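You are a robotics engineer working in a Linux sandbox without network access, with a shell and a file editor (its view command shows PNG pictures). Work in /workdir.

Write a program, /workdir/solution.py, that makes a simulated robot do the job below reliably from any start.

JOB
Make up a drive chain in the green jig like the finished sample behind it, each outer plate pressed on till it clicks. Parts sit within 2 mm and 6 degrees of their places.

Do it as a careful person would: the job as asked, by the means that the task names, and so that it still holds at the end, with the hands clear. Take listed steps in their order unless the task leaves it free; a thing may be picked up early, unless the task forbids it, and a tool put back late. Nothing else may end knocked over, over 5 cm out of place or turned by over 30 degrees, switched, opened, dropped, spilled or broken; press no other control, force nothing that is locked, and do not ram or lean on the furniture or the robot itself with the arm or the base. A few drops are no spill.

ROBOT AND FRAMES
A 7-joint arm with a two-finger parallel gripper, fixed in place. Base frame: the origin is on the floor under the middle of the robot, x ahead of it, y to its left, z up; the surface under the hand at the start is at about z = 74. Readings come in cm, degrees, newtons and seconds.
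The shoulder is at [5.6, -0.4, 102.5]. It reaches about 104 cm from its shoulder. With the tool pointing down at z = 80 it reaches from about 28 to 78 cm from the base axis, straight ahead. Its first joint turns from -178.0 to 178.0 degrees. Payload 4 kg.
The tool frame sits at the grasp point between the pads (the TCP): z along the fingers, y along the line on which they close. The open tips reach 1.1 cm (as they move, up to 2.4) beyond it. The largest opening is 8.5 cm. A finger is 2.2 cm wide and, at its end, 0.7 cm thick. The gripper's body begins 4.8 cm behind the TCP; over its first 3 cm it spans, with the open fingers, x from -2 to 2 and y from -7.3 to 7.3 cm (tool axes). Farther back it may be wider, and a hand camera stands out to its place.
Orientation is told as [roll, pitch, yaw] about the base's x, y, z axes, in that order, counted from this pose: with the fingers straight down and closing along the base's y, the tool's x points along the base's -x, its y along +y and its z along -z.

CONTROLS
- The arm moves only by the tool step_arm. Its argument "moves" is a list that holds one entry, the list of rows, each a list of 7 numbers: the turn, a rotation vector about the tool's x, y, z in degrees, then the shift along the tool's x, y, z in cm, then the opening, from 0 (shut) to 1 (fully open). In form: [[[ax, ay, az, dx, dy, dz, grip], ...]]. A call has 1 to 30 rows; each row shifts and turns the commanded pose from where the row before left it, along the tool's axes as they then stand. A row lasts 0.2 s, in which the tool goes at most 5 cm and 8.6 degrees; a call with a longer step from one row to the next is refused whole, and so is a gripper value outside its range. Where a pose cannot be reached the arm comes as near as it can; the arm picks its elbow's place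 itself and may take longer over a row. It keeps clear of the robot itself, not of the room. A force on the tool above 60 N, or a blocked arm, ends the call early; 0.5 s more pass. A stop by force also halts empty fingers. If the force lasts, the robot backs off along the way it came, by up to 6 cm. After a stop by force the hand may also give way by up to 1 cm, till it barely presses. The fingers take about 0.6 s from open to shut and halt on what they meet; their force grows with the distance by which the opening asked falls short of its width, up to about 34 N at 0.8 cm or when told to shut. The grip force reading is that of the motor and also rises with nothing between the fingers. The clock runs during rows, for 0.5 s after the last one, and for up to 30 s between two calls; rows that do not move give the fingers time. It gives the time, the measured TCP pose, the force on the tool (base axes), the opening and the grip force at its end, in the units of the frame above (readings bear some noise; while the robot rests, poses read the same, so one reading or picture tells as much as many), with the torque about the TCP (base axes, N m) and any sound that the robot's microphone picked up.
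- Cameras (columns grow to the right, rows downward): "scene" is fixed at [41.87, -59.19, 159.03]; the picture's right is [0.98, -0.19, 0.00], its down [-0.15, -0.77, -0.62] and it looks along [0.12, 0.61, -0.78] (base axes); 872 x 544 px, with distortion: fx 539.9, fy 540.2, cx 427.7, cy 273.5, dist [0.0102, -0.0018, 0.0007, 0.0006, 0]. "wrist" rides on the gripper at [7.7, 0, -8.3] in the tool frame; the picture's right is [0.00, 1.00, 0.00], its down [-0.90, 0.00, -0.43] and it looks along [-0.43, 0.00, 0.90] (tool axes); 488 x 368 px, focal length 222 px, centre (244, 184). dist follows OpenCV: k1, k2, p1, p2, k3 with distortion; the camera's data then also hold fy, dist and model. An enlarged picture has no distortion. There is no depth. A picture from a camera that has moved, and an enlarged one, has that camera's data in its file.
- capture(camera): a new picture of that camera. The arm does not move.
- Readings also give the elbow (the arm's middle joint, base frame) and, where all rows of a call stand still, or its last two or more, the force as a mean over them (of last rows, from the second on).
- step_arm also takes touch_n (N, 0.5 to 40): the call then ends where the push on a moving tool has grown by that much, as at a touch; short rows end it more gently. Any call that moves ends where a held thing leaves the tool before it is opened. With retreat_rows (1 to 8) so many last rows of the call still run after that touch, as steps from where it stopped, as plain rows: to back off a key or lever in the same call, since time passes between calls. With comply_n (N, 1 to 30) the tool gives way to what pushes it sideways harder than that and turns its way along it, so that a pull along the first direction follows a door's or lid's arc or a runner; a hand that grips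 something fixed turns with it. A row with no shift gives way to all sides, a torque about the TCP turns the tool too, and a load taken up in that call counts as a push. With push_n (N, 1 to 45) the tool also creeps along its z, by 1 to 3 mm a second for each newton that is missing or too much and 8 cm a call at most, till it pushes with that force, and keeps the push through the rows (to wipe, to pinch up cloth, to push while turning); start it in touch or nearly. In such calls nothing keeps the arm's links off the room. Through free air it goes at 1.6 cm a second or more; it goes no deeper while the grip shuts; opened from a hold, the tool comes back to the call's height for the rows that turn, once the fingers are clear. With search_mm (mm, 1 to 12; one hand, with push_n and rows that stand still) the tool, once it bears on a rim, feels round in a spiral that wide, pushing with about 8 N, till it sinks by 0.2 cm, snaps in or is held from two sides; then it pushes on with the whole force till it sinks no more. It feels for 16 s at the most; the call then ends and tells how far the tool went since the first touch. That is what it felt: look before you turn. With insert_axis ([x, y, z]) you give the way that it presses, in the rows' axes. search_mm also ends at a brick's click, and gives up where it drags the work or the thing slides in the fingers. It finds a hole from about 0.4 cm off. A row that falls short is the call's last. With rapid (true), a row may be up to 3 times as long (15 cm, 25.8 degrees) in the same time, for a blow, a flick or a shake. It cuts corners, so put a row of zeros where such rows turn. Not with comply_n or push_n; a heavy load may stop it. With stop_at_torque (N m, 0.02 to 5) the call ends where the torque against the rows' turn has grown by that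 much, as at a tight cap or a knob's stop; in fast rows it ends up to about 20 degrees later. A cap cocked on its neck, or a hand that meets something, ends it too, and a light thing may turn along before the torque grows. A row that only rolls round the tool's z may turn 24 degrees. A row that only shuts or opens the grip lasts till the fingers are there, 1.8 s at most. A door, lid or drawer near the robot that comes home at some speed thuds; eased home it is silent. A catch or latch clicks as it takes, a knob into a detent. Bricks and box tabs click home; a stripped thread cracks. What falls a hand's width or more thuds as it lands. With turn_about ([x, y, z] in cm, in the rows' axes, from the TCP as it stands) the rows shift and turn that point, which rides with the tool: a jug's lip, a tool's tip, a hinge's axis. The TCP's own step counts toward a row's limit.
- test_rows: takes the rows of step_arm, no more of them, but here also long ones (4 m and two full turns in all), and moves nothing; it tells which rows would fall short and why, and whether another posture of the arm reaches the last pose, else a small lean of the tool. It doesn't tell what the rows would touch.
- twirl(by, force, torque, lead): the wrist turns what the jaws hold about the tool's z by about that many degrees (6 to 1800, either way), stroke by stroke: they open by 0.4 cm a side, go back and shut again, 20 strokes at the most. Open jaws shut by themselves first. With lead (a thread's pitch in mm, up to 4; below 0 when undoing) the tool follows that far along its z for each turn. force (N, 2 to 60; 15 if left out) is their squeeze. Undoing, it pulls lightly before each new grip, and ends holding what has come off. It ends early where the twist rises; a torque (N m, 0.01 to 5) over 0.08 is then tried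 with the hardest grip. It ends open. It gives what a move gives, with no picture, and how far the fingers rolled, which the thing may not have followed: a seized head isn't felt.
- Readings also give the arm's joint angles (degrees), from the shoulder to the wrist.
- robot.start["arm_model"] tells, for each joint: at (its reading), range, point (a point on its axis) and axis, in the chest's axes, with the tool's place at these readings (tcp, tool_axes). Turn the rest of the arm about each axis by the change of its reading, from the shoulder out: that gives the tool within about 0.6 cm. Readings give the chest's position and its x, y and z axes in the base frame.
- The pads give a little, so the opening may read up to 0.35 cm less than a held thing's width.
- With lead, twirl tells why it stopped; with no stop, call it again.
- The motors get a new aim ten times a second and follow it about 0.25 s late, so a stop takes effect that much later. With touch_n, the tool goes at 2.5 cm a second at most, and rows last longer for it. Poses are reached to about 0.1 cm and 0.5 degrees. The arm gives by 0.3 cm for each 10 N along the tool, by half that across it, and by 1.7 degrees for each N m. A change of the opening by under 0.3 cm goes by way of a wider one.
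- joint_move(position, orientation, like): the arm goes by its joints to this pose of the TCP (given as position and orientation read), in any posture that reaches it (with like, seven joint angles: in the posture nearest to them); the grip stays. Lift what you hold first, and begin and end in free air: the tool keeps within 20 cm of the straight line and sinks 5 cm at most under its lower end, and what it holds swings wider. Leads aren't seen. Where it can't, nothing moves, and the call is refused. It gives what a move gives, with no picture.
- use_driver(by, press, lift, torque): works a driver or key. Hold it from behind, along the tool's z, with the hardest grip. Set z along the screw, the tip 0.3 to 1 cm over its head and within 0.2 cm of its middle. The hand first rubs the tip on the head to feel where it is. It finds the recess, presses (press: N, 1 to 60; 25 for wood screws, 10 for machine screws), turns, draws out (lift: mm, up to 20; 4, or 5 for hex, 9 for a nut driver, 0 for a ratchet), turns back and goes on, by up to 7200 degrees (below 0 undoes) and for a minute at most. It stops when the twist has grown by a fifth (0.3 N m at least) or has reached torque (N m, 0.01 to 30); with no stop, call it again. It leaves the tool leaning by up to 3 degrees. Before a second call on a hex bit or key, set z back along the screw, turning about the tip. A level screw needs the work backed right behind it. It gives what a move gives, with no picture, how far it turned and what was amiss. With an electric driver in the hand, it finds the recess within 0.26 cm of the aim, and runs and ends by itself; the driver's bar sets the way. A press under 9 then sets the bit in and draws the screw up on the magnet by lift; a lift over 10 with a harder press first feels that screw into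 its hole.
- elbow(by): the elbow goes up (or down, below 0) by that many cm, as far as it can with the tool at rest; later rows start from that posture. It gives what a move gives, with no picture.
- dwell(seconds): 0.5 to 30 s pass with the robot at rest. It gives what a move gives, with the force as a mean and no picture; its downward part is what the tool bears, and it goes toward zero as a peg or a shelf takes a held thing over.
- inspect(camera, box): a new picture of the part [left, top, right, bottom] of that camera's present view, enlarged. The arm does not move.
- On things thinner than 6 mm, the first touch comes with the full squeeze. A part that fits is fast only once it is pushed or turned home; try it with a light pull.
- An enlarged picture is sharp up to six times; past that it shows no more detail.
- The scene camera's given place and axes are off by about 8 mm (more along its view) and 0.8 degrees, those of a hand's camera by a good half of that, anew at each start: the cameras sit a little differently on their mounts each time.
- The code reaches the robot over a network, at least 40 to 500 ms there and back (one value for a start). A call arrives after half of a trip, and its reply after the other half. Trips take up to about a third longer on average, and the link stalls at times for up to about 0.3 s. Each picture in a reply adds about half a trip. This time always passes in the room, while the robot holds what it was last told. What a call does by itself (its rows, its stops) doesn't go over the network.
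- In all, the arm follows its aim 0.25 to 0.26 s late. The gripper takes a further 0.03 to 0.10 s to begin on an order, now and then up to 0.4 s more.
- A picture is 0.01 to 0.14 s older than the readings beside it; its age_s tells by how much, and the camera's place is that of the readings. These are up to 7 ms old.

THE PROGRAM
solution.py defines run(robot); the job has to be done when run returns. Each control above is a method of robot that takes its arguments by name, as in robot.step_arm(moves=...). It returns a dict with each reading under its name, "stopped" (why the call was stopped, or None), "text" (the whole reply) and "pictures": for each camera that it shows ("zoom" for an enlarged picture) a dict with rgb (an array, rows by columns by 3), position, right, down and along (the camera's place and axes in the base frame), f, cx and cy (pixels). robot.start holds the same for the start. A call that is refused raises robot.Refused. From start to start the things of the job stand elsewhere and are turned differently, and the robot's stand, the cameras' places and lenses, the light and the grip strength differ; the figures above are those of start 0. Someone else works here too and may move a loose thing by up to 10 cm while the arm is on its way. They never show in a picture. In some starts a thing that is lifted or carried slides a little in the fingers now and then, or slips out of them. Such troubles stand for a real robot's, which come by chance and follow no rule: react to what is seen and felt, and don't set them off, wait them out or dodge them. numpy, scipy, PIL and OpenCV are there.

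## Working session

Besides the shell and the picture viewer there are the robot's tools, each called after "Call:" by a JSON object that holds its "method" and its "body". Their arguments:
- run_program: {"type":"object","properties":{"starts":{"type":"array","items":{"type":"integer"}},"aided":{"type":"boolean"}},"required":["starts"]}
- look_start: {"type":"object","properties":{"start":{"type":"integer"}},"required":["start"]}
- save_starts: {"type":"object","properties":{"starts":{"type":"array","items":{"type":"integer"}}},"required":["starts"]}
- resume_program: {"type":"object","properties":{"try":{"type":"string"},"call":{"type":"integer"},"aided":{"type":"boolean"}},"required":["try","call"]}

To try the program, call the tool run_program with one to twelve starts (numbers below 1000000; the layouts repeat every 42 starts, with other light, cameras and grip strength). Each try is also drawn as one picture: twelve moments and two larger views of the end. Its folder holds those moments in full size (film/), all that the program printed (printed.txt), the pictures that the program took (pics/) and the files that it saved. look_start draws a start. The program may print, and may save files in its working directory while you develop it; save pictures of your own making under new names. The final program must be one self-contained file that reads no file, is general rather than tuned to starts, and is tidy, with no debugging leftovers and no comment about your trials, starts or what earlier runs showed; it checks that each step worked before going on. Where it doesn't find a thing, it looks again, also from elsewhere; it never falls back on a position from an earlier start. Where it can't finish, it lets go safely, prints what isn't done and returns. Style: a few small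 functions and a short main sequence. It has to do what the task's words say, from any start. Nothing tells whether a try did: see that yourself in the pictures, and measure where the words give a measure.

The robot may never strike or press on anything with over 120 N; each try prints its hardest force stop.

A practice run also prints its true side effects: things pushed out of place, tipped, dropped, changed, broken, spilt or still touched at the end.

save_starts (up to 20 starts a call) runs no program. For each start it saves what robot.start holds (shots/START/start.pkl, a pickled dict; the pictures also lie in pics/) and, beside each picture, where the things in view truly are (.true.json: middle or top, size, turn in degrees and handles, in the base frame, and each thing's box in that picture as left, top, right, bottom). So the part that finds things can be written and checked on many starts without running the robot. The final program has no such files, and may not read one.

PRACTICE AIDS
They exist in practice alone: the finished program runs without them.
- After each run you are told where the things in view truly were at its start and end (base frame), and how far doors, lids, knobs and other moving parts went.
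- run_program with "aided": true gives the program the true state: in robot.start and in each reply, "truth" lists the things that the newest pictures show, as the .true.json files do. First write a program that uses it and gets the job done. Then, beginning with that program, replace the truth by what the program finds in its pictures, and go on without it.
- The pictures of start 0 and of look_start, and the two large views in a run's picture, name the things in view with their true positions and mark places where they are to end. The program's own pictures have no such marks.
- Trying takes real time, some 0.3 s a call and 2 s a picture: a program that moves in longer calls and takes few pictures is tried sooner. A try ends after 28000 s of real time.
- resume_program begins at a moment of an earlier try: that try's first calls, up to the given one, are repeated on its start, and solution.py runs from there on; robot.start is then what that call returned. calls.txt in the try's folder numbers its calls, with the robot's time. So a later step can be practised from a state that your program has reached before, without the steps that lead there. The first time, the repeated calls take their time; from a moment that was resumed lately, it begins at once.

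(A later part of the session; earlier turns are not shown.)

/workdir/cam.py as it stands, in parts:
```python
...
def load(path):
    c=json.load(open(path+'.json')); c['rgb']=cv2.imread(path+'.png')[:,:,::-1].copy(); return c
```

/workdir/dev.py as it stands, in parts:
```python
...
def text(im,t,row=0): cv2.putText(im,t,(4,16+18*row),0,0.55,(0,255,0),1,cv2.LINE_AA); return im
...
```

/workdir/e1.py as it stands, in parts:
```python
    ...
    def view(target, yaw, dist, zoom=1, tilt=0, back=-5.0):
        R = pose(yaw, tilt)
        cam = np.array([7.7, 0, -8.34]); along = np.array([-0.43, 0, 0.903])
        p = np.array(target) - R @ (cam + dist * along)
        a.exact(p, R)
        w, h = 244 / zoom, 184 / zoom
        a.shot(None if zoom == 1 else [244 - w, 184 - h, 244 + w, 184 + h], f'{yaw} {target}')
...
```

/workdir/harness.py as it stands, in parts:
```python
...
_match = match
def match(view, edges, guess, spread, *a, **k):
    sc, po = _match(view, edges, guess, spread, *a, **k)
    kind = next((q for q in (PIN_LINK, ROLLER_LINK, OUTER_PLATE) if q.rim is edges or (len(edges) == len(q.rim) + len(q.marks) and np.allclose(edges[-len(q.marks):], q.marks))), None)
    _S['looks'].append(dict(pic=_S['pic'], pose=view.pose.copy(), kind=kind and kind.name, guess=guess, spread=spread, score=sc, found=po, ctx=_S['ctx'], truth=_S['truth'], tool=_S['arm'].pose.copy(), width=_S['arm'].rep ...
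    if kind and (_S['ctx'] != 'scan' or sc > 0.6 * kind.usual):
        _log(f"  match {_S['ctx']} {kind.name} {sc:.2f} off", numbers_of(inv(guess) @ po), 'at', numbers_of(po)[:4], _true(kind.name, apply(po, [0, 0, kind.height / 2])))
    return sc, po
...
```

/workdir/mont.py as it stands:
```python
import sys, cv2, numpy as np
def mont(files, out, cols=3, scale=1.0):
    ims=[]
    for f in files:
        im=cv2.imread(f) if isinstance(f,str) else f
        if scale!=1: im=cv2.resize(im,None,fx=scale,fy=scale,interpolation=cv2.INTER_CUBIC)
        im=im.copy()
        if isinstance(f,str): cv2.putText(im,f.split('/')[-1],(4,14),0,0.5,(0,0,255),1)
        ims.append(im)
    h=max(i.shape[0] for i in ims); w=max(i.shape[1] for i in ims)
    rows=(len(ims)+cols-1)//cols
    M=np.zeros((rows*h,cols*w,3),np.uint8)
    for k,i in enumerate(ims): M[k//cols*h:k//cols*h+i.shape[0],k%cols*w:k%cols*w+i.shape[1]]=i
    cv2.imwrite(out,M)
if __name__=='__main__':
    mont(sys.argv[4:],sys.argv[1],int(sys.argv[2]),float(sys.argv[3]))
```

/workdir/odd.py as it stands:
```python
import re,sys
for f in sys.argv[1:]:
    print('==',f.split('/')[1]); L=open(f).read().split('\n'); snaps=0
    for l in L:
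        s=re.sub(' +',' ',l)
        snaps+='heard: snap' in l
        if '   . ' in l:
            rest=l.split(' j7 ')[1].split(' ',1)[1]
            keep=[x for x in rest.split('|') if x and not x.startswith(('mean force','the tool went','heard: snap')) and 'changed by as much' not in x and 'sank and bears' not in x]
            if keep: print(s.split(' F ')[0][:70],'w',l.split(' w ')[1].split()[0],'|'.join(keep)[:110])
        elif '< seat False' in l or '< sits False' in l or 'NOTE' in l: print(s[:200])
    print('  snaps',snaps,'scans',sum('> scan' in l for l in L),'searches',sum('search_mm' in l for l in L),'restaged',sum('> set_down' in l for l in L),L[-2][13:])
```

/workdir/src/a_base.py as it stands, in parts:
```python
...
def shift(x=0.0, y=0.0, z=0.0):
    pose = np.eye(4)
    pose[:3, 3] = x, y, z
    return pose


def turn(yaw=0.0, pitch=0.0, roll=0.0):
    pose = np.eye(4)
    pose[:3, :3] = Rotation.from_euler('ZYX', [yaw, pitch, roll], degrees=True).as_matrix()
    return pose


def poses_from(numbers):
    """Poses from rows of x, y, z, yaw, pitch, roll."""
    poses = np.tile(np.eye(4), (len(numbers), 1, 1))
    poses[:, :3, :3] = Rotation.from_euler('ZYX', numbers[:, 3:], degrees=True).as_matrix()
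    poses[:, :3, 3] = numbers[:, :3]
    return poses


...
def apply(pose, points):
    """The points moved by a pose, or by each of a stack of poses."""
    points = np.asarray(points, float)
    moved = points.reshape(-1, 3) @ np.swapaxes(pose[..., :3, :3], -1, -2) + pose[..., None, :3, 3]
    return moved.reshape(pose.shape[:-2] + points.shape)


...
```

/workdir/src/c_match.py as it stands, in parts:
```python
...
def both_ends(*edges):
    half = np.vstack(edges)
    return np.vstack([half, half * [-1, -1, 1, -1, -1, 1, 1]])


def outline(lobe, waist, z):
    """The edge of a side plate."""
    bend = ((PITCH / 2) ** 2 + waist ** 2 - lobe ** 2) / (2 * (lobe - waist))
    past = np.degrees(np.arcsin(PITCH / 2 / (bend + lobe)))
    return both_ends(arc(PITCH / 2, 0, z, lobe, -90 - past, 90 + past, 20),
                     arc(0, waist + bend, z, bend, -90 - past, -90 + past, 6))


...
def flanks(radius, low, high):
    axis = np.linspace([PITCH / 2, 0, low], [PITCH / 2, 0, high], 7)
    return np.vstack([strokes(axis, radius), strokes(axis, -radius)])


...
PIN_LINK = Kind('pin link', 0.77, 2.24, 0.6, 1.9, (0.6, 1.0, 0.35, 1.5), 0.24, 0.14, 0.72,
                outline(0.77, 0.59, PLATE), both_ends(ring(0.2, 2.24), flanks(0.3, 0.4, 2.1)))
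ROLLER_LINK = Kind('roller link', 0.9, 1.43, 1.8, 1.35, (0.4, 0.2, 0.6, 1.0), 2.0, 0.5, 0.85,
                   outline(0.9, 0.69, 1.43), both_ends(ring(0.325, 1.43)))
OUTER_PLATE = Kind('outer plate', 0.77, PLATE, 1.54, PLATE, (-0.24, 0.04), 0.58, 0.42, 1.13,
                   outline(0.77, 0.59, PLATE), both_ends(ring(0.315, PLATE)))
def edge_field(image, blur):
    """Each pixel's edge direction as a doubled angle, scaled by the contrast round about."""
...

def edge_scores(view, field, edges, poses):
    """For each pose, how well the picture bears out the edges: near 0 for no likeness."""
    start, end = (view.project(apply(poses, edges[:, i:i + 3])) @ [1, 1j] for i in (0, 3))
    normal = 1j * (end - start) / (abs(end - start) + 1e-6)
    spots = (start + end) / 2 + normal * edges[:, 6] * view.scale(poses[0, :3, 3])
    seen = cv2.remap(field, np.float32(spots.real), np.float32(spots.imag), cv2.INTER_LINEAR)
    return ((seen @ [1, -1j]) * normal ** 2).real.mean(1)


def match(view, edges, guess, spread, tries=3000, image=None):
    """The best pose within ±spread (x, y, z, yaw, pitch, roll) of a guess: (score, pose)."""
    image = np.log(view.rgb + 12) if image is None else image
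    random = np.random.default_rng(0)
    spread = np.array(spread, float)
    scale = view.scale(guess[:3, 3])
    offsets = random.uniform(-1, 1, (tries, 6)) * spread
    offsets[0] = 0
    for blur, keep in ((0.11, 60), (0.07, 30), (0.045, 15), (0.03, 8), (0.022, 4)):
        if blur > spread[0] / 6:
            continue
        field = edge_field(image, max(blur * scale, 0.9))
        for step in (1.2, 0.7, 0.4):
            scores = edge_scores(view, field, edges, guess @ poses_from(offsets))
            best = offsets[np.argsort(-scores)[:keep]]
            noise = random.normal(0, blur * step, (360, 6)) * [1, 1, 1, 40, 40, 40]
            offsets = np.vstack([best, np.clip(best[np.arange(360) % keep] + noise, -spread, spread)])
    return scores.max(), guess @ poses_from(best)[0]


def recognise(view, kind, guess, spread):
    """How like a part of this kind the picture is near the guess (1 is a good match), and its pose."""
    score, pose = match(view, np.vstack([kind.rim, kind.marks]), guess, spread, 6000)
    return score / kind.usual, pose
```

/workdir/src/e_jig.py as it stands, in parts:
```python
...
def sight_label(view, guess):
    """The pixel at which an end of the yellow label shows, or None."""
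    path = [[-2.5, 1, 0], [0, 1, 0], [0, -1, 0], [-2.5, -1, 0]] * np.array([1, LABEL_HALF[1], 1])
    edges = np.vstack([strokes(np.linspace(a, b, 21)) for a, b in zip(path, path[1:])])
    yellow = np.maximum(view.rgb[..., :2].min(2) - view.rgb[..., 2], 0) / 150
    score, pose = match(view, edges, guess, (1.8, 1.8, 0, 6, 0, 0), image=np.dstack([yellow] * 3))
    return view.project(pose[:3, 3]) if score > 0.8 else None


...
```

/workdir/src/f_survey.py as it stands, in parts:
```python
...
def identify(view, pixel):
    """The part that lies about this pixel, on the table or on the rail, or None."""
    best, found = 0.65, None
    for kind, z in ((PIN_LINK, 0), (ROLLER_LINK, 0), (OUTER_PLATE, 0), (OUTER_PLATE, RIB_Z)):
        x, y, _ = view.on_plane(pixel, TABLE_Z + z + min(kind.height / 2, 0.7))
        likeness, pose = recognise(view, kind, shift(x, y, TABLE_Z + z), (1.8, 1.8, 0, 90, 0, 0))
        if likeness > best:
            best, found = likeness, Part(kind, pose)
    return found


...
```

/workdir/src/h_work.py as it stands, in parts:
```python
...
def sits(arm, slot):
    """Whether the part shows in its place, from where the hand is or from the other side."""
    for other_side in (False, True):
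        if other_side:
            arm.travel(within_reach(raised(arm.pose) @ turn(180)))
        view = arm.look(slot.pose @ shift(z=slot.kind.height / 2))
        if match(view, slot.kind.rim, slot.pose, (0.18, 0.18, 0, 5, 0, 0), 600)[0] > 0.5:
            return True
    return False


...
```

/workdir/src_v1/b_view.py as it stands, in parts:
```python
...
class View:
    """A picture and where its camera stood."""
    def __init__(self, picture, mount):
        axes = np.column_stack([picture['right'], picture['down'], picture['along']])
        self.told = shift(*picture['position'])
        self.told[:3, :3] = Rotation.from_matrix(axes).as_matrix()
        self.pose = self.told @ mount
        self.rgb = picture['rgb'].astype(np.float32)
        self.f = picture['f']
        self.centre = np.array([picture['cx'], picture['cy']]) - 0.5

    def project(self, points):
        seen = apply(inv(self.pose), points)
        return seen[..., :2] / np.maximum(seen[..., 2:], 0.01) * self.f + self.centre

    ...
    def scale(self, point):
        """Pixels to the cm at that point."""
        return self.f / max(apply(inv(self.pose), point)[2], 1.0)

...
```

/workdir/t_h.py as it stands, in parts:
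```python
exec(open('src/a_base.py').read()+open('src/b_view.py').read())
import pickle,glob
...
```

Call:
{"method": "run_program", "body": {"starts": [55,47,1,19,26,36], "aided": true}}

```text
start 55: the program ran to its end; ended at 577 s after 378 calls; force stops 0; side effects: none; picture: runs/015_start55/film.png
truly, at the start (base frame, cm): pin link middle [66.1, 30.0, 75.1], turned 33.0 degrees; pin link middle [49.6, 36.7, 75.1], turned 8.0 degrees; pin link middle [52.9, 41.9, 75.1], turned -84.0 degrees; pin link middle [45.2, 18.4, 75.1], turned -112.0 degrees; pin link middle [63.3, 24.9, 75.1], turned -70.0 degrees; roller link middle [67.3, -14.6, 74.7], turned 37.0 degrees; roller link middle [78.8, -10.7, 74.7], turned 66.0 degrees; roller link middle [71.4, 1.1, 74.7], turned -14.0 degrees; roller link middle [72.3, -23.7, 74.7], turned -52.0 degrees; roller link middle [39.3, -6.2, 74.7], turned -114.0 degrees; roller link middle [43.6, -16.0, 74.7], turned 128.0 degrees; outer plate middle [58.2, 19.7, 75.3], turned -98.0 degrees; outer plate middle [57.3, 13.2, 75.3], turned -98.0 degrees; outer plate middle [56.4, 6.7, 75.3], turned -98.0 degrees; outer plate middle [55.5, 0.1, 75.3], turned -98.0 degrees; outer plate middle [54.6, -6.4, 75.3], turned -98.0 degrees
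truly, at the end (base frame, cm): pin link middle [64.0, 14.7, 77.5], turned 90.0 degrees; pin link middle [64.0, 10.8, 77.5], turned 90.0 degrees; pin link middle [59.3, 36.0, 75.1], turned -84.0 degrees; pin link middle [52.8, 2.5, 74.7], turned 100.0 degrees; pin link middle [63.3, 24.9, 75.1], turned -70.0 degrees; roller link middle [53.5, 18.2, 74.7], turned -80.0 degrees; roller link middle [78.8, -10.7, 74.7], turned 66.0 degrees; roller link middle [48.7, 12.8, 74.7], turned -117.0 degrees; roller link middle [59.2, 10.6, 75.5], turned -19.0 degrees; roller link middle [39.3, -6.2, 74.7], turned -114.0 degrees; roller link middle [47.8, -1.3, 74.7], turned 147.0 degrees; outer plate middle [59.2, 19.8, 75.0], turned 82.0 degrees; outer plate middle [61.2, 9.5, 74.9], turned -84.0 degrees; outer plate middle [58.1, 7.9, 74.5], turned 99.0 degrees; outer plate middle [55.8, 0.2, 76.0], turned 67.0 degrees; outer plate middle [56.0, -7.1, 74.5], turned 98.0 degrees

start 47: the program ran to its end; ended at 543 s after 367 calls; force stops 0; side effects: none; picture: runs/015_start47/film.png
truly, at the start (base frame, cm): pin link middle [58.8, 44.2, 75.1], turned -27.0 degrees; pin link middle [75.3, 17.5, 75.1], turned 4.0 degrees; pin link middle [48.0, 30.3, 75.1], turned 96.0 degrees; pin link middle [74.8, 34.5, 75.1], turned -37.0 degrees; pin link middle [55.7, 30.7, 75.1], turned -11.0 degrees; roller link middle [76.1, 3.0, 74.7], turned -18.0 degrees; roller link middle [51.0, 14.4, 74.7], turned 58.0 degrees; roller link middle [77.0, -15.3, 74.7], turned -84.0 degrees; roller link middle [51.2, 21.1, 74.7], turned 60.0 degrees; roller link middle [57.8, -21.7, 74.7], turned -23.0 degrees; roller link middle [42.0, -7.4, 74.7], turned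 -94.0 degrees; outer plate middle [59.5, 25.2, 75.3], turned -90.0 degrees; outer plate middle [59.5, 18.6, 75.3], turned -90.0 degrees; outer plate middle [59.5, 12.0, 75.3], turned -90.0 degrees; outer plate middle [59.5, 5.4, 75.3], turned -90.0 degrees; outer plate middle [59.5, -1.2, 75.3], turned -90.0 degrees
truly, at the end (base frame, cm): pin link middle [62.7, 4.1, 75.4], turned -72.0 degrees; pin link middle [69.0, 19.6, 77.5], turned 90.0 degrees; pin link middle [57.1, 12.7, 75.3], turned 69.0 degrees; pin link middle [74.8, 34.5, 75.1], turned -37.0 degrees; pin link middle [69.0, 15.8, 77.5], turned -90.0 degrees; roller link middle [52.8, 12.7, 74.9], turned -152.0 degrees; roller link middle [50.9, 14.4, 74.7], turned 58.0 degrees; roller link middle [77.0, -15.3, 74.7], turned -84.0 degrees; roller link middle [55.9, 23.7, 74.7], turned -99.0 degrees; roller link middle [51.6, 5.5, 74.7], turned -137.0 degrees; roller link middle [42.0, -7.4, 74.7], turned -94.0 degrees; outer plate middle [71.6, 30.1, 74.1], turned -169.0 degrees; outer plate middle [61.1, 17.7, 74.5], turned -110.0 degrees; outer plate middle [66.6, 17.6, 75.6], turned -74.0 degrees; outer plate middle [61.7, 5.2, 74.4], turned 88.0 degrees; outer plate middle [57.1, -0.7, 74.3], turned 89.0 degrees

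start 1: the program ran to its end; ended at 580 s after 335 calls; force stops 0; side effects: none; picture: runs/015_start1/film.png
truly, at the start (base frame, cm): pin link middle [60.8, 43.8, 75.1], turned 152.0 degrees; pin link middle [44.3, 15.9, 75.1], turned 170.0 degrees; pin link middle [59.4, 36.9, 75.1], turned -122.0 degrees; pin link middle [69.2, 30.8, 75.1], turned -145.0 degrees; pin link middle [71.5, 14.4, 75.1], turned -147.0 degrees; roller link middle [51.2, 22.4, 74.7], turned 60.0 degrees; roller link middle [63.7, -23.6, 74.7], turned -94.0 degrees; roller link middle [47.1, 8.4, 74.7], turned -158.0 degrees; roller link middle [47.7, -4.2, 74.7], turned -136.0 degrees; roller link middle [66.3, -9.8, 74.7], turned 59.0 degrees; roller link middle [64.9, -18.2, 74.7], turned 144.0 degrees; outer plate middle [58.0, 18.2, 75.3], turned -91.0 degrees; outer plate middle [57.9, 11.6, 75.3], turned -91.0 degrees; outer plate middle [57.8, 5.0, 75.3], turned -91.0 degrees; outer plate middle [57.7, -1.6, 75.3], turned -91.0 degrees; outer plate middle [57.6, -8.2, 75.3], turned -91.0 degrees
truly, at the end (base frame, cm): pin link middle [60.8, 43.8, 75.1], turned 152.0 degrees; pin link middle [64.0, 10.8, 77.5], turned 90.0 degrees; pin link middle [59.7, 14.4, 75.7], turned 47.0 degrees; pin link middle [64.0, 14.6, 77.5], turned -90.0 degrees; pin link middle [71.0, 15.3, 75.1], turned -164.0 degrees; roller link middle [49.6, -7.0, 74.7], turned -21.0 degrees; roller link middle [55.6, 7.4, 75.0], turned 76.0 degrees; roller link middle [71.8, 13.6, 74.9], turned 159.0 degrees; roller link middle [47.7, -4.2, 74.7], turned -136.0 degrees; roller link middle [66.3, -9.8, 74.7], turned 59.0 degrees; roller link middle [69.9, -25.1, 74.7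], turned 150.0 degrees; outer plate middle [59.5, 17.4, 74.7], turned 72.0 degrees; outer plate middle [59.5, 11.7, 74.6], turned 105.0 degrees; outer plate middle [59.0, 4.8, 75.0], turned 89.0 degrees; outer plate middle [61.7, -0.7, 74.9], turned 97.0 degrees; outer plate middle [58.1, -8.1, 75.3], turned 66.0 degrees

start 19: the program ran to its end; ended at 607 s after 361 calls; force stops 0; side effects: none; picture: runs/015_start19/film.png
truly, at the start (base frame, cm): pin link middle [53.9, 17.1, 75.1], turned -135.0 degrees; pin link middle [69.5, 17.8, 75.1], turned 92.0 degrees; pin link middle [68.8, 1.7, 75.1], turned 101.0 degrees; pin link middle [82.0, 19.4, 75.1], turned 168.0 degrees; pin link middle [71.3, 11.8, 75.1], turned -113.0 degrees; roller link middle [53.2, -34.4, 74.7], turned 74.0 degrees; roller link middle [42.9, -14.6, 74.7], turned -24.0 degrees; roller link middle [46.4, -23.4, 74.7], turned 155.0 degrees; roller link middle [80.6, -22.4, 74.7], turned 85.0 degrees; roller link middle [70.2, -40.0, 74.7], turned -64.0 degrees; roller link middle [72.8, -8.3, 74.7], turned 21.0 degrees; outer plate middle [53.3, 9.6, 75.3], turned -96.0 degrees; outer plate middle [52.6, 3.0, 75.3], turned -96.0 degrees; outer plate middle [51.9, -3.6, 75.3], turned -96.0 degrees; outer plate middle [51.1, -10.1, 75.3], turned -96.0 degrees; outer plate middle [50.4, -16.7, 75.3], turned -96.0 degrees
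truly, at the end (base frame, cm): pin link middle [64.0, 4.6, 77.5], turned 90.0 degrees; pin link middle [64.0, 0.8, 77.5], turned 90.0 degrees; pin link middle [69.7, 2.9, 74.5], turned -162.0 degrees; pin link middle [82.0, 19.4, 75.1], turned 168.0 degrees; pin link middle [51.7, 3.5, 75.8], turned 95.0 degrees; roller link middle [44.0, 10.2, 74.7], turned -135.0 degrees; roller link middle [59.1, -14.7, 74.7], turned -96.0 degrees; roller link middle [50.2, 1.3, 75.0], turned 120.0 degrees; roller link middle [80.6, -22.4, 74.7], turned 85.0 degrees; roller link middle [70.2, -40.0, 74.7], turned -64.0 degrees; roller link middle [55.0, 7.8, 75.1], turned -94.0 degrees; outer plate middle [56.6, 9.5, 74.1], turned 75.0 degrees; outer plate middle [51.9, 3.0, 75.1], turned -96.0 degrees; outer plate middle [57.5, -3.2, 74.1], turned 130.0 degrees; outer plate middle [52.5, -10.9, 74.5], turned 95.0 degrees; outer plate middle [51.8, -16.6, 74.5], turned 80.0 degrees

start 26: the program ran to its end; ended at 570 s after 352 calls; force stops 0; side effects: none; picture: runs/015_start26/film.png
truly, at the start (base frame, cm): pin link middle [70.7, 17.9, 75.1], turned 170.0 degrees; pin link middle [50.4, 24.8, 75.1], turned 129.0 degrees; pin link middle [57.3, 23.1, 75.1], turned 33.0 degrees; pin link middle [65.7, 35.5, 75.1], turned 25.0 degrees; pin link middle [48.1, 3.3, 75.1], turned 91.0 degrees; roller link middle [45.4, -24.4, 74.7], turned 70.0 degrees; roller link middle [45.1, -2.8, 74.7], turned 83.0 degrees; roller link middle [64.1, -23.7, 74.7], turned -94.0 degrees; roller link middle [54.4, -21.9, 74.7], turned -174.0 degrees; roller link middle [71.4, -6.1, 74.7], turned 132.0 degrees; roller link middle [68.2, -15.7, 74.7], turned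 -16.0 degrees; outer plate middle [54.7, 13.1, 75.3], turned -89.0 degrees; outer plate middle [54.8, 6.5, 75.3], turned -89.0 degrees; outer plate middle [54.9, -0.1, 75.3], turned -89.0 degrees; outer plate middle [55.1, -6.7, 75.3], turned -89.0 degrees; outer plate middle [55.2, -13.3, 75.3], turned -89.0 degrees
truly, at the end (base frame, cm): pin link middle [70.7, 17.9, 75.1], turned 170.0 degrees; pin link middle [49.9, 1.2, 74.5], turned -44.0 degrees; pin link middle [58.2, 23.7, 75.1], turned 31.0 degrees; pin link middle [64.0, 14.6, 77.5], turned 90.0 degrees; pin link middle [48.1, 3.3, 75.1], turned 91.0 degrees; roller link middle [45.4, -24.4, 74.7], turned 70.0 degrees; roller link middle [45.1, -2.8, 74.7], turned 83.0 degrees; roller link middle [62.3, -23.1, 74.9], turned -87.0 degrees; roller link middle [54.0, -17.6, 74.7], turned -172.0 degrees; roller link middle [55.3, 19.3, 74.7], turned 111.0 degrees; roller link middle [69.1, 20.6, 75.1], turned -17.0 degrees; outer plate middle [55.5, 13.0, 75.0], turned -92.0 degrees; outer plate middle [55.8, 6.7, 74.9], turned -89.0 degrees; outer plate middle [53.4, -0.6, 74.5], turned -74.0 degrees; outer plate middle [56.3, -6.5, 74.5], turned -89.0 degrees; outer plate middle [55.7, -13.2, 75.3], turned -102.0 degrees

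start 36: the program ran to its end; ended at 603 s after 367 calls; force stops 0; side effects: none; picture: runs/015_start36/film.png
truly, at the start (base frame, cm): pin link middle [57.2, 21.1, 75.1], turned -21.0 degrees; pin link middle [74.6, 4.3, 75.1], turned -109.0 degrees; pin link middle [70.0, 32.6, 75.1], turned 165.0 degrees; pin link middle [60.2, 40.0, 75.1], turned 10.0 degrees; pin link middle [73.5, 13.0, 75.1], turned 104.0 degrees; roller link middle [49.3, 9.6, 74.7], turned -52.0 degrees; roller link middle [54.2, -9.6, 74.7], turned 28.0 degrees; roller link middle [84.1, -26.0, 74.7], turned -128.0 degrees; roller link middle [77.9, -22.5, 74.7], turned -97.0 degrees; roller link middle [74.1, -7.0, 74.7], turned 91.0 degrees; roller link middle [55.9, -23.1, 74.7], turned -12.0 degrees; outer plate middle [62.0, 10.8, 75.3], turned -93.0 degrees; outer plate middle [61.6, 4.2, 75.3], turned -93.0 degrees; outer plate middle [61.3, -2.4, 75.3], turned -93.0 degrees; outer plate middle [60.9, -9.0, 75.3], turned -93.0 degrees; outer plate middle [60.5, -15.6, 75.3], turned -93.0 degrees
truly, at the end (base frame, cm): pin link middle [63.0, 0.2, 75.4], turned -114.0 degrees; pin link middle [57.2, -8.3, 74.5], turned 119.0 degrees; pin link middle [69.0, 5.8, 77.5], turned -90.0 degrees; pin link middle [69.0, 9.7, 77.5], turned 90.0 degrees; pin link middle [73.5, 13.0, 75.1], turned 104.0 degrees; roller link middle [66.2, 20.3, 74.9], turned -36.0 degrees; roller link middle [57.6, 8.4, 74.9], turned -85.0 degrees; roller link middle [84.1, -26.0, 74.7], turned -128.0 degrees; roller link middle [77.9, -22.5, 74.7], turned -97.0 degrees; roller link middle [64.1, -5.5, 74.7], turned 96.0 degrees; roller link middle [53.3, -2.7, 74.7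], turned -33.0 degrees; outer plate middle [61.8, 10.9, 75.3], turned 116.0 degrees; outer plate middle [63.6, 1.4, 74.4], turned -165.0 degrees; outer plate middle [64.3, -2.2, 74.1], turned 109.0 degrees; outer plate middle [63.5, -8.8, 74.4], turned -151.0 degrees; outer plate middle [60.6, -15.5, 75.3], turned 93.0 degrees
```

```bash
cd /workdir && cat >> dev.py <<'EOF'
KS={k.name:k for k in (PIN_LINK,ROLLER_LINK,OUTER_PLATE)}
def view_from(p):
    v=View.__new__(View); v.rgb=p['rgb'].astype(np.float32); v.pose=p['pose']; v.f=p['f']; v.centre=p['centre']; return v
def drops(pattern='runs/015_*'):
    out=[]
    for d in sorted(glob.glob(pattern)):
        for o in pickle.load(open(d+'/drops.pkl','rb')):
            T=[t for t in o['truth'] if t['name']==o['kind'] and not (t['tilt']==0 and abs(t['centre'][2]-77.5)<0.2)]
            o['true']=min(T,key=lambda t:norm(np.array(t['centre'][:2])-o['place'][:2,3])); o['run']=d[5:]; o['V']=[view_from(p) for p in o['views']]
            out.append(o)
    return out
EOF
cat > t14.py <<'EOF'
from dev import *
D=drops(); ims=[]
for i,o in enumerate(D):
    t=o['true']; v=o['V'][0]; p=np.int32(v.project(np.array(t['centre']))); im=np.pad(v.rgb[:,:,::-1].astype(np.uint8),((90,90),(90,90),(0,0)))
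    p=p.clip(0,[487,367]); c=im[p[1]+5:p[1]+175,p[0]+5:p[0]+175].copy()
    ims.append(text(text(c,f"{i} t{t['tilt']}"),f"d{norm(np.array(t['centre'][:2])-o['place'][:2,3]):.1f}",8))
mont(ims,'m.png',11); print(len(D),D[0]['true'])
EOF
OMP_NUM_THREADS=1 python3 t14.py; python3 odd.py runs/015*/log.txt | grep -v "NOTE odd" | cut -c1-160; for d in runs/015*; do grep -o "j7 [-0-9/]*" $d/log.txt | cut -d/ -f2 | sort -n | sed -n '1p;$p' | tr '\n' ' '; done
```

```text
61 {'name': 'roller link', 'centre': [71.7, 13.6, 74.9], 'size': [3.7, 1.8, 1.4], 'yaw': 159.0, 'tilt': 6, 'foot_top_z': [74.0, 75.7]}
== 015_start1
[ 140 252.3] NOTE take Mishap the fingers shut beside the roller link
[ 140 252.3] NOTE exp the fingers shut beside the roller link
[ 265 459.4] NOTE take Mishap the fingers met something on their way to the pin link
[ 265 459.4] NOTE exp the fingers met something on their way to the pin link
  snaps 0 scans 4 searches 0 restaged 0  real seconds 716 cpu 98
== 015_start19
[ 239 402.8] NOTE take Mishap the fingers met something on their way to the outer plate
[ 239 402.8] NOTE exp the fingers met something on their way to the outer plate
[ 326 546.3] . 5 [64.09, -2.62, 84.9] w 0.01 stopped in row 5: the held thing left the tool; the commanded pose is now the measured one
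  snaps 0 scans 4 searches 0 restaged 0  real seconds 702 cpu 101
== 015_start26
[ 123 219.3] NOTE take Mishap the fingers met something on their way to the pin link
[ 123 219.3] NOTE exp the fingers met something on their way to the pin link
[ 274 448.6] . 2 [57.49, 23.15, 82.22] w 0.0 stopped in row 2: the held thing left the tool; the commanded pose is now the measured one
[ 297 483.1] . 2 [64.31, -23.75, 82.9] w 0.02 stopped in row 2: the held thing left the tool; the commanded pose is now the measured one
[ 341 552.8] . 16 [54.66, -19.84, 84.58] w 0.0 stopped in row 3: the held thing left the tool; the commanded pose is now the measured one
  snaps 0 scans 4 searches 0 restaged 0  real seconds 670 cpu 106
== 015_start36
  snaps 0 scans 4 searches 0 restaged 0  real seconds 723 cpu 96
== 015_start47
[ 364 539.7] NOTE take Mishap the fingers met something on their way to the roller link
[ 364 539.7] NOTE exp the fingers met something on their way to the roller link
  snaps 0 scans 4 searches 0 restaged 0  real seconds 685 cpu 98
== 015_start55
[ 350 535.1] NOTE take Mishap the fingers shut beside the pin link
[ 350 535.1] NOTE exp the fingers shut beside the pin link
  snaps 0 scans 4 searches 0 restaged 0  real seconds 710 cpu 101
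-26 38 -15 60 -13 58 -25 46 -22 57 -35 43 
```

View /workdir/m.png

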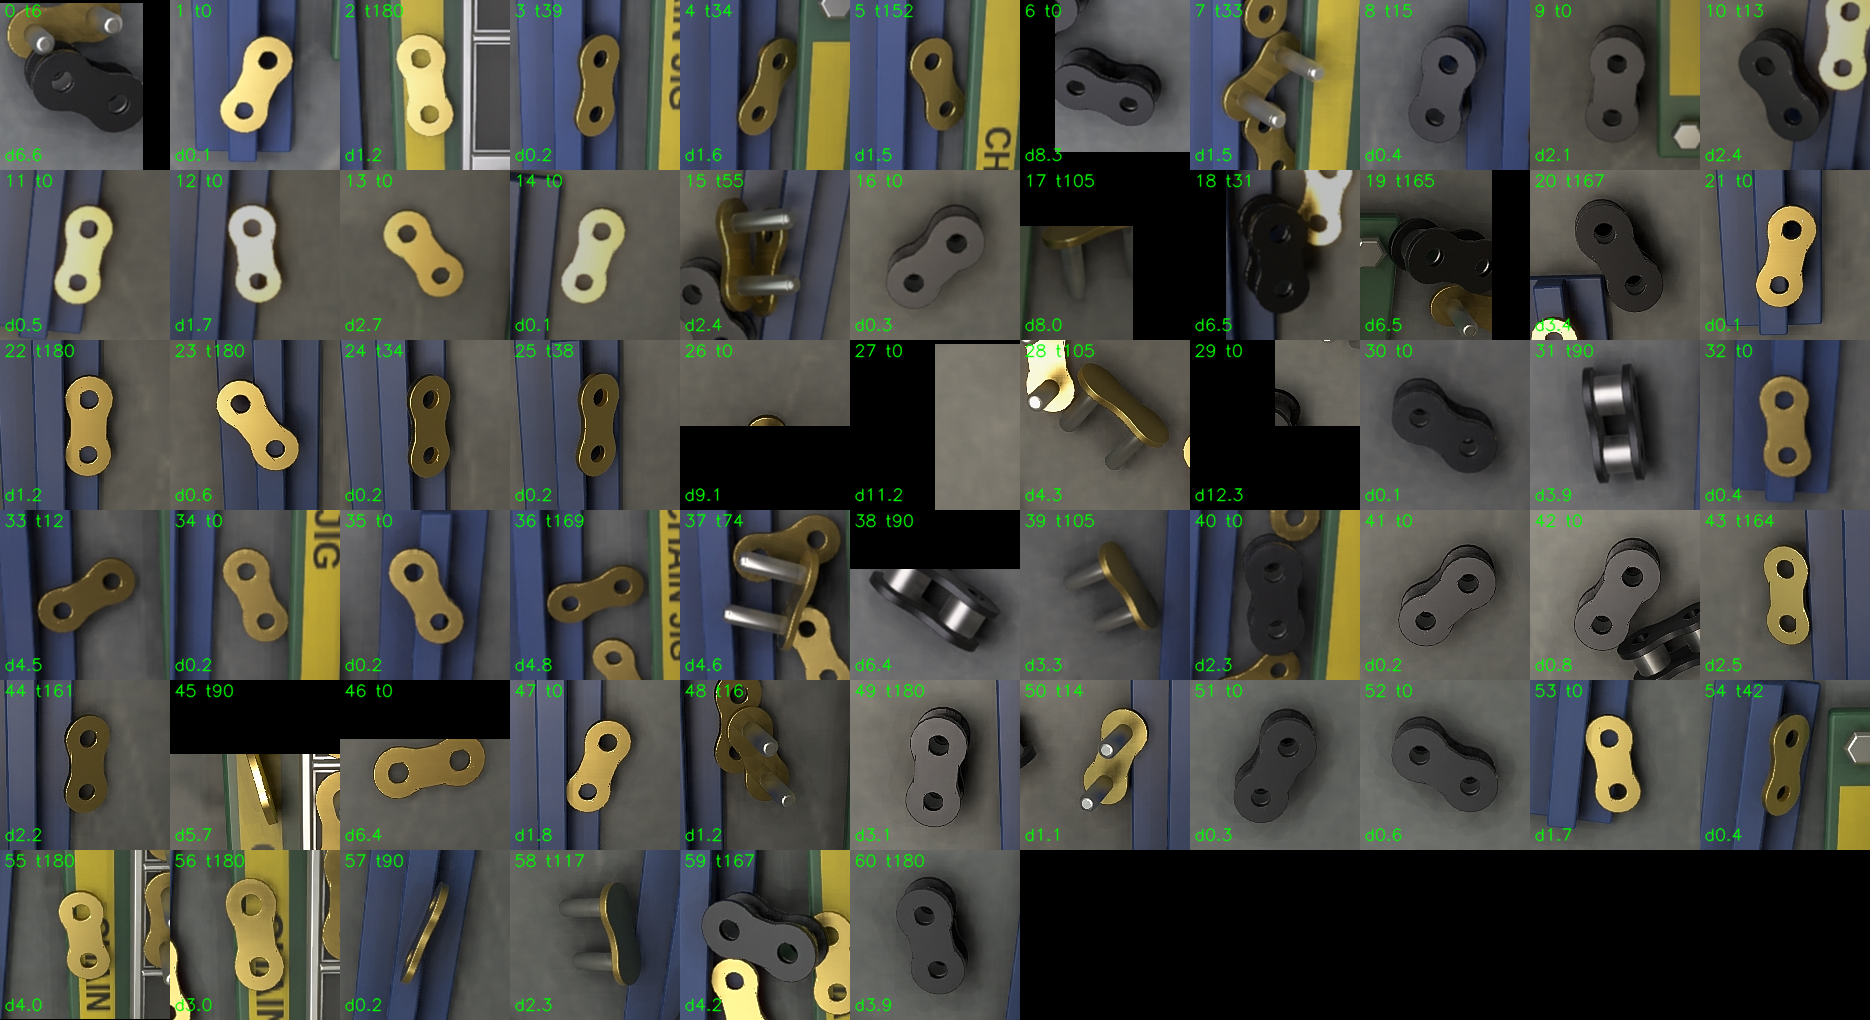

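```bash
cd /workdir && python3 - <<'EOF'
s=open('src/c_match.py').read()
a=s.index('def edge_scores')
s=s[:a]+'''def edge_scores(view, field, edges, poses):
    """For each pose, how well the picture bears out the edges: near 0 for no likeness."""
    seen_from = np.float32((inv(view.pose) @ poses)[:, :3])
    ends = np.float32(np.vstack([edges[:, :6].reshape(-1, 3).T, np.ones(2 * len(edges))]))
    x, y, z = np.moveaxis(seen_from @ ends, 1, 0)
    pixels = (x + 1j * y) * (view.f / z) + complex(*view.centre)
    start, end = pixels[:, 0::2], pixels[:, 1::2]
    normal = 1j * (end - start) / (abs(end - start) + 1e-6)
    spots = (start + end) / 2 + normal * np.float32(edges[:, 6]) * (view.f / z[:, 0::2])
    seen = cv2.remap(field, np.float32(spots.real), np.float32(spots.imag), cv2.INTER_LINEAR)
    return ((seen[..., 0] - 1j * seen[..., 1]) * normal ** 2).real.mean(1)


def match(views, edges, guess, spread, tries=3000):
    """The best pose within ±spread (x, y, z, yaw, pitch, roll) of a guess: (score, pose)."""
    random = np.random.default_rng(0)
    spread = np.array(spread, float)
    offsets = random.uniform(-1, 1, (tries, 6)) * spread
    offsets[0] = 0
    for blur, keep in ((0.11, 60), (0.07, 30), (0.045, 15), (0.03, 8), (0.022, 4)):
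        if blur > spread[0] / 6:
            continue
        fields = [edge_field(view.image, max(blur * view.scale(guess[:3, 3]), 0.9)) for view in views]
        for step in (1.2, 0.7, 0.4):
            poses = guess @ poses_from(offsets)
            scores = np.mean([edge_scores(*seen, edges, poses) for seen in zip(views, fields)], axis=0)
            best = offsets[np.argsort(-scores)[:keep]]
            noise = random.normal(0, blur * step, (360, 6)) * [1, 1, 1, 40, 40, 40]
            offsets = np.vstack([best, np.clip(best[np.arange(360) % keep] + noise, -spread, spread)])
    return scores.max(), guess @ poses_from(best)[0]


def recognise(views, kind, guess, spread, tries=6000):
    """How like a part of this kind the pictures are near the guess (1 is a good match), and its pose."""
    score, pose = match(views, np.vstack([kind.rim, kind.marks]), guess, spread, tries)
    return score / kind.usual, pose
'''
open('src/c_match.py','w').write(s)
def sub(f,a,b):
    s=open(f).read(); assert a in s,(f,a); open(f,'w').write(s.replace(a,b))
sub('src/b_view.py',"        self.f = picture['f']","        self.image = np.log(self.rgb + 12)      # where edges are looked for\n        self.f = picture['f']")
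sub('src/e_jig.py','''    yellow = np.maximum(view.rgb[..., :2].min(2) - view.rgb[..., 2], 0) / 150
    score, pose = match(view, edges, guess, (1.8, 1.8, 0, 6, 0, 0), image=np.dstack([yellow] * 3))''','''    view.image = np.dstack([np.maximum(view.rgb[..., :2].min(2) - view.rgb[..., 2], 0) / 150] * 3)
    score, pose = match([view], edges, guess, (1.8, 1.8, 0, 6, 0, 0))''')
sub('src/f_survey.py','recognise(view,','recognise([view],')
sub('src/h_work.py','recognise(view,','recognise([view],')
sub('src/h_work.py','match(view,','match([view],')
sub('dev.py',"v.pose=p['pose'];","v.image=np.log(v.rgb+12); v.pose=p['pose'];")
sub('harness.py',"def match(view, edges, guess, spread, *a, **k):\n    sc, po = _match(view, edges, guess, spread, *a, **k)","def match(views, edges, guess, spread, *a, **k):\n    sc, po = _match(views, edges, guess, spread, *a, **k); view = views[0]")
EOF
cat > t15.py <<'EOF'
from dev import *
D=drops()
def centred(e,h): return e-[0,0,h/2,0,0,h/2,0]
def upper(e): return e[e[:,1]+e[:,4]>0]
M={'pin link':[(centred(np.vstack([PIN_LINK.rim,PIN_LINK.marks]),2.24),0,90),(centred(np.vstack([outline(.77,.59,0),PIN_LINK.rim,both_ends(flanks(.3,.4,2.1)),both_ends(flanks(.3,.4,2.1))]),2.24),100,180)],
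 'roller link':[(centred(np.vstack([ROLLER_LINK.rim,ROLLER_LINK.marks]),1.43),0,90),(centred(np.vstack([upper(outline(.9,.69,z)) for z in (0,.23,1.2,1.43)]+[both_ends(flanks(.6,.3,1.13))]),1.43),90,90)],
 'outer plate':[(centred(np.vstack([OUTER_PLATE.rim,OUTER_PLATE.marks]),.23),0,90)]}
if __name__=='__main__':
  ims=[]
  for i,o in list(enumerate(D))[int(sys.argv[1])::2]:
    t=o['true']; c=np.array(t['centre']); 
    if norm(c[:2]-o['place'][:2,3])>5.5: continue
    rnd=np.random.default_rng(i); t0=time.time(); res=[]
    for e,roll,yr in M[o['kind']]:
        g=shift(*(c[:2]+rnd.uniform(-1.2,1.2,2)),75.1)
        e2=np.column_stack([apply(turn(roll=roll),e[:,:3]),apply(turn(roll=roll),e[:,3:6]),e[:,6]])
        s,p=match(o['V'],e2,g,(1.6,1.6,1.1,yr,25,48),int(sys.argv[2])); p=p@turn(roll=roll); res.append((s,p,e))
    s,p,e=max(res,key=lambda r:r[0]); tilt=np.degrees(np.arccos(p[2,2])); err=norm(p[:3,3]-c)
    tt=t['tilt'] if o['kind']=='pin link' else min(t['tilt'],180-t['tilt']); tilt=tilt if o['kind']=='pin link' else min(tilt,180-tilt)
    print(i,o['kind'][0],'OK ' if err<0.25 and abs(tilt-tt)<10 else 'BAD',[round(float(r[0]),2) for r in res],f'e{err:.2f} t{tt}/{tilt:.0f} {time.time()-t0:.0f}s',end=' | ')
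EOF
(OMP_NUM_THREADS=1 timeout 560 python3 t15.py 0 30000 > a.txt & OMP_NUM_THREADS=1 timeout 560 python3 t15.py 1 30000 > b.txt; wait; cat a.txt b.txt)
```

```text
2 o OK  [1.08] e0.03 t0/1 2s | 4 o OK  [0.81] e0.03 t34/31 1s | 8 r OK  [0.85, 0.27] e0.12 t15/12 3s | 10 r OK  [0.98, 0.39] e0.04 t13/13 3s | 12 o OK  [1.08] e0.07 t0/3 1s | 14 o OK  [1.12] e0.10 t0/0 1s | 16 r OK  [0.86, 0.27] e0.08 t0/0 3s | 20 r OK  [0.75, 0.31] e0.11 t13/10 4s | 22 o OK  [1.05] e0.10 t0/7 1s | 24 o OK  [0.84] e0.10 t34/33 1s | 28 p BAD [0.25, 0.52] e0.29 t105/113 4s | 30 r OK  [0.72, 0.26] e0.06 t0/1 4s | 32 o OK  [1.07] e0.03 t0/1 2s | 34 o OK  [1.09] e0.03 t0/1 1s | 36 o OK  [0.94] e0.09 t11/11 1s | 40 r OK  [0.6, 0.38] e0.10 t0/9 3s | 42 r OK  [0.87, 0.23] e0.08 t0/6 4s | 44 o OK  [0.95] e0.05 t19/18 1s | 48 p BAD [0.3, 0.53] e2.06 t16/94 4s | 50 p OK  [0.9, 0.38] e0.08 t14/14 5s | 52 r OK  [0.9, 0.25] e0.07 t0/0 4s | 54 o OK  [0.88] e0.06 t42/39 2s | 56 o OK  [1.03] e0.04 t0/4 1s | 58 p BAD [0.25, 0.47] e0.56 t117/126 3s | 60 r BAD [0.79, 0.24] e0.26 t0/17 3s | 1 o OK  [1.08] e0.05 t0/1 1s | 3 o OK  [0.88] e0.04 t39/36 1s | 5 o OK  [0.81] e0.07 t28/26 1s | 7 p BAD [0.29, 0.46] e2.15 t33/97 3s | 9 r OK  [0.85, 0.3] e0.11 t0/7 3s | 11 o OK  [1.09] e0.10 t0/0 1s | 13 o OK  [1.09] e0.09 t0/2 1s | 15 p BAD [0.21, 0.48] e0.76 t55/93 4s | 21 o OK  [1.11] e0.06 t0/4 1s | 23 o OK  [1.12] e0.08 t0/1 1s | 25 o OK  [0.9] e0.04 t38/36 2s | 31 r BAD [0.37, 0.29] e0.66 t90/36 4s | 33 o OK  [0.95] e0.03 t12/12 1s | 35 o OK  [1.03] e0.05 t0/1 2s | 37 p BAD [0.41, 0.45] e1.93 t74/103 4s | 39 p OK  [0.23, 0.5] e0.19 t105/95 4s | 41 r OK  [0.81, 0.25] e0.07 t0/7 3s | 43 o OK  [1.07] e0.05 t16/18 2s | 47 o OK  [1.09] e0.05 t0/3 2s | 49 r OK  [0.85, 0.28] e0.03 t0/3 3s | 51 r OK  [0.85, 0.31] e0.14 t0/3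 3s | 53 o OK  [1.11] e0.11 t0/2 1s | 55 o OK  [1.02] e0.06 t0/4 2s | 57 o BAD [0.27] e1.21 t90/45 2s | 59 r OK  [0.9, 0.29] e0.07 t13/13 3s | 
```

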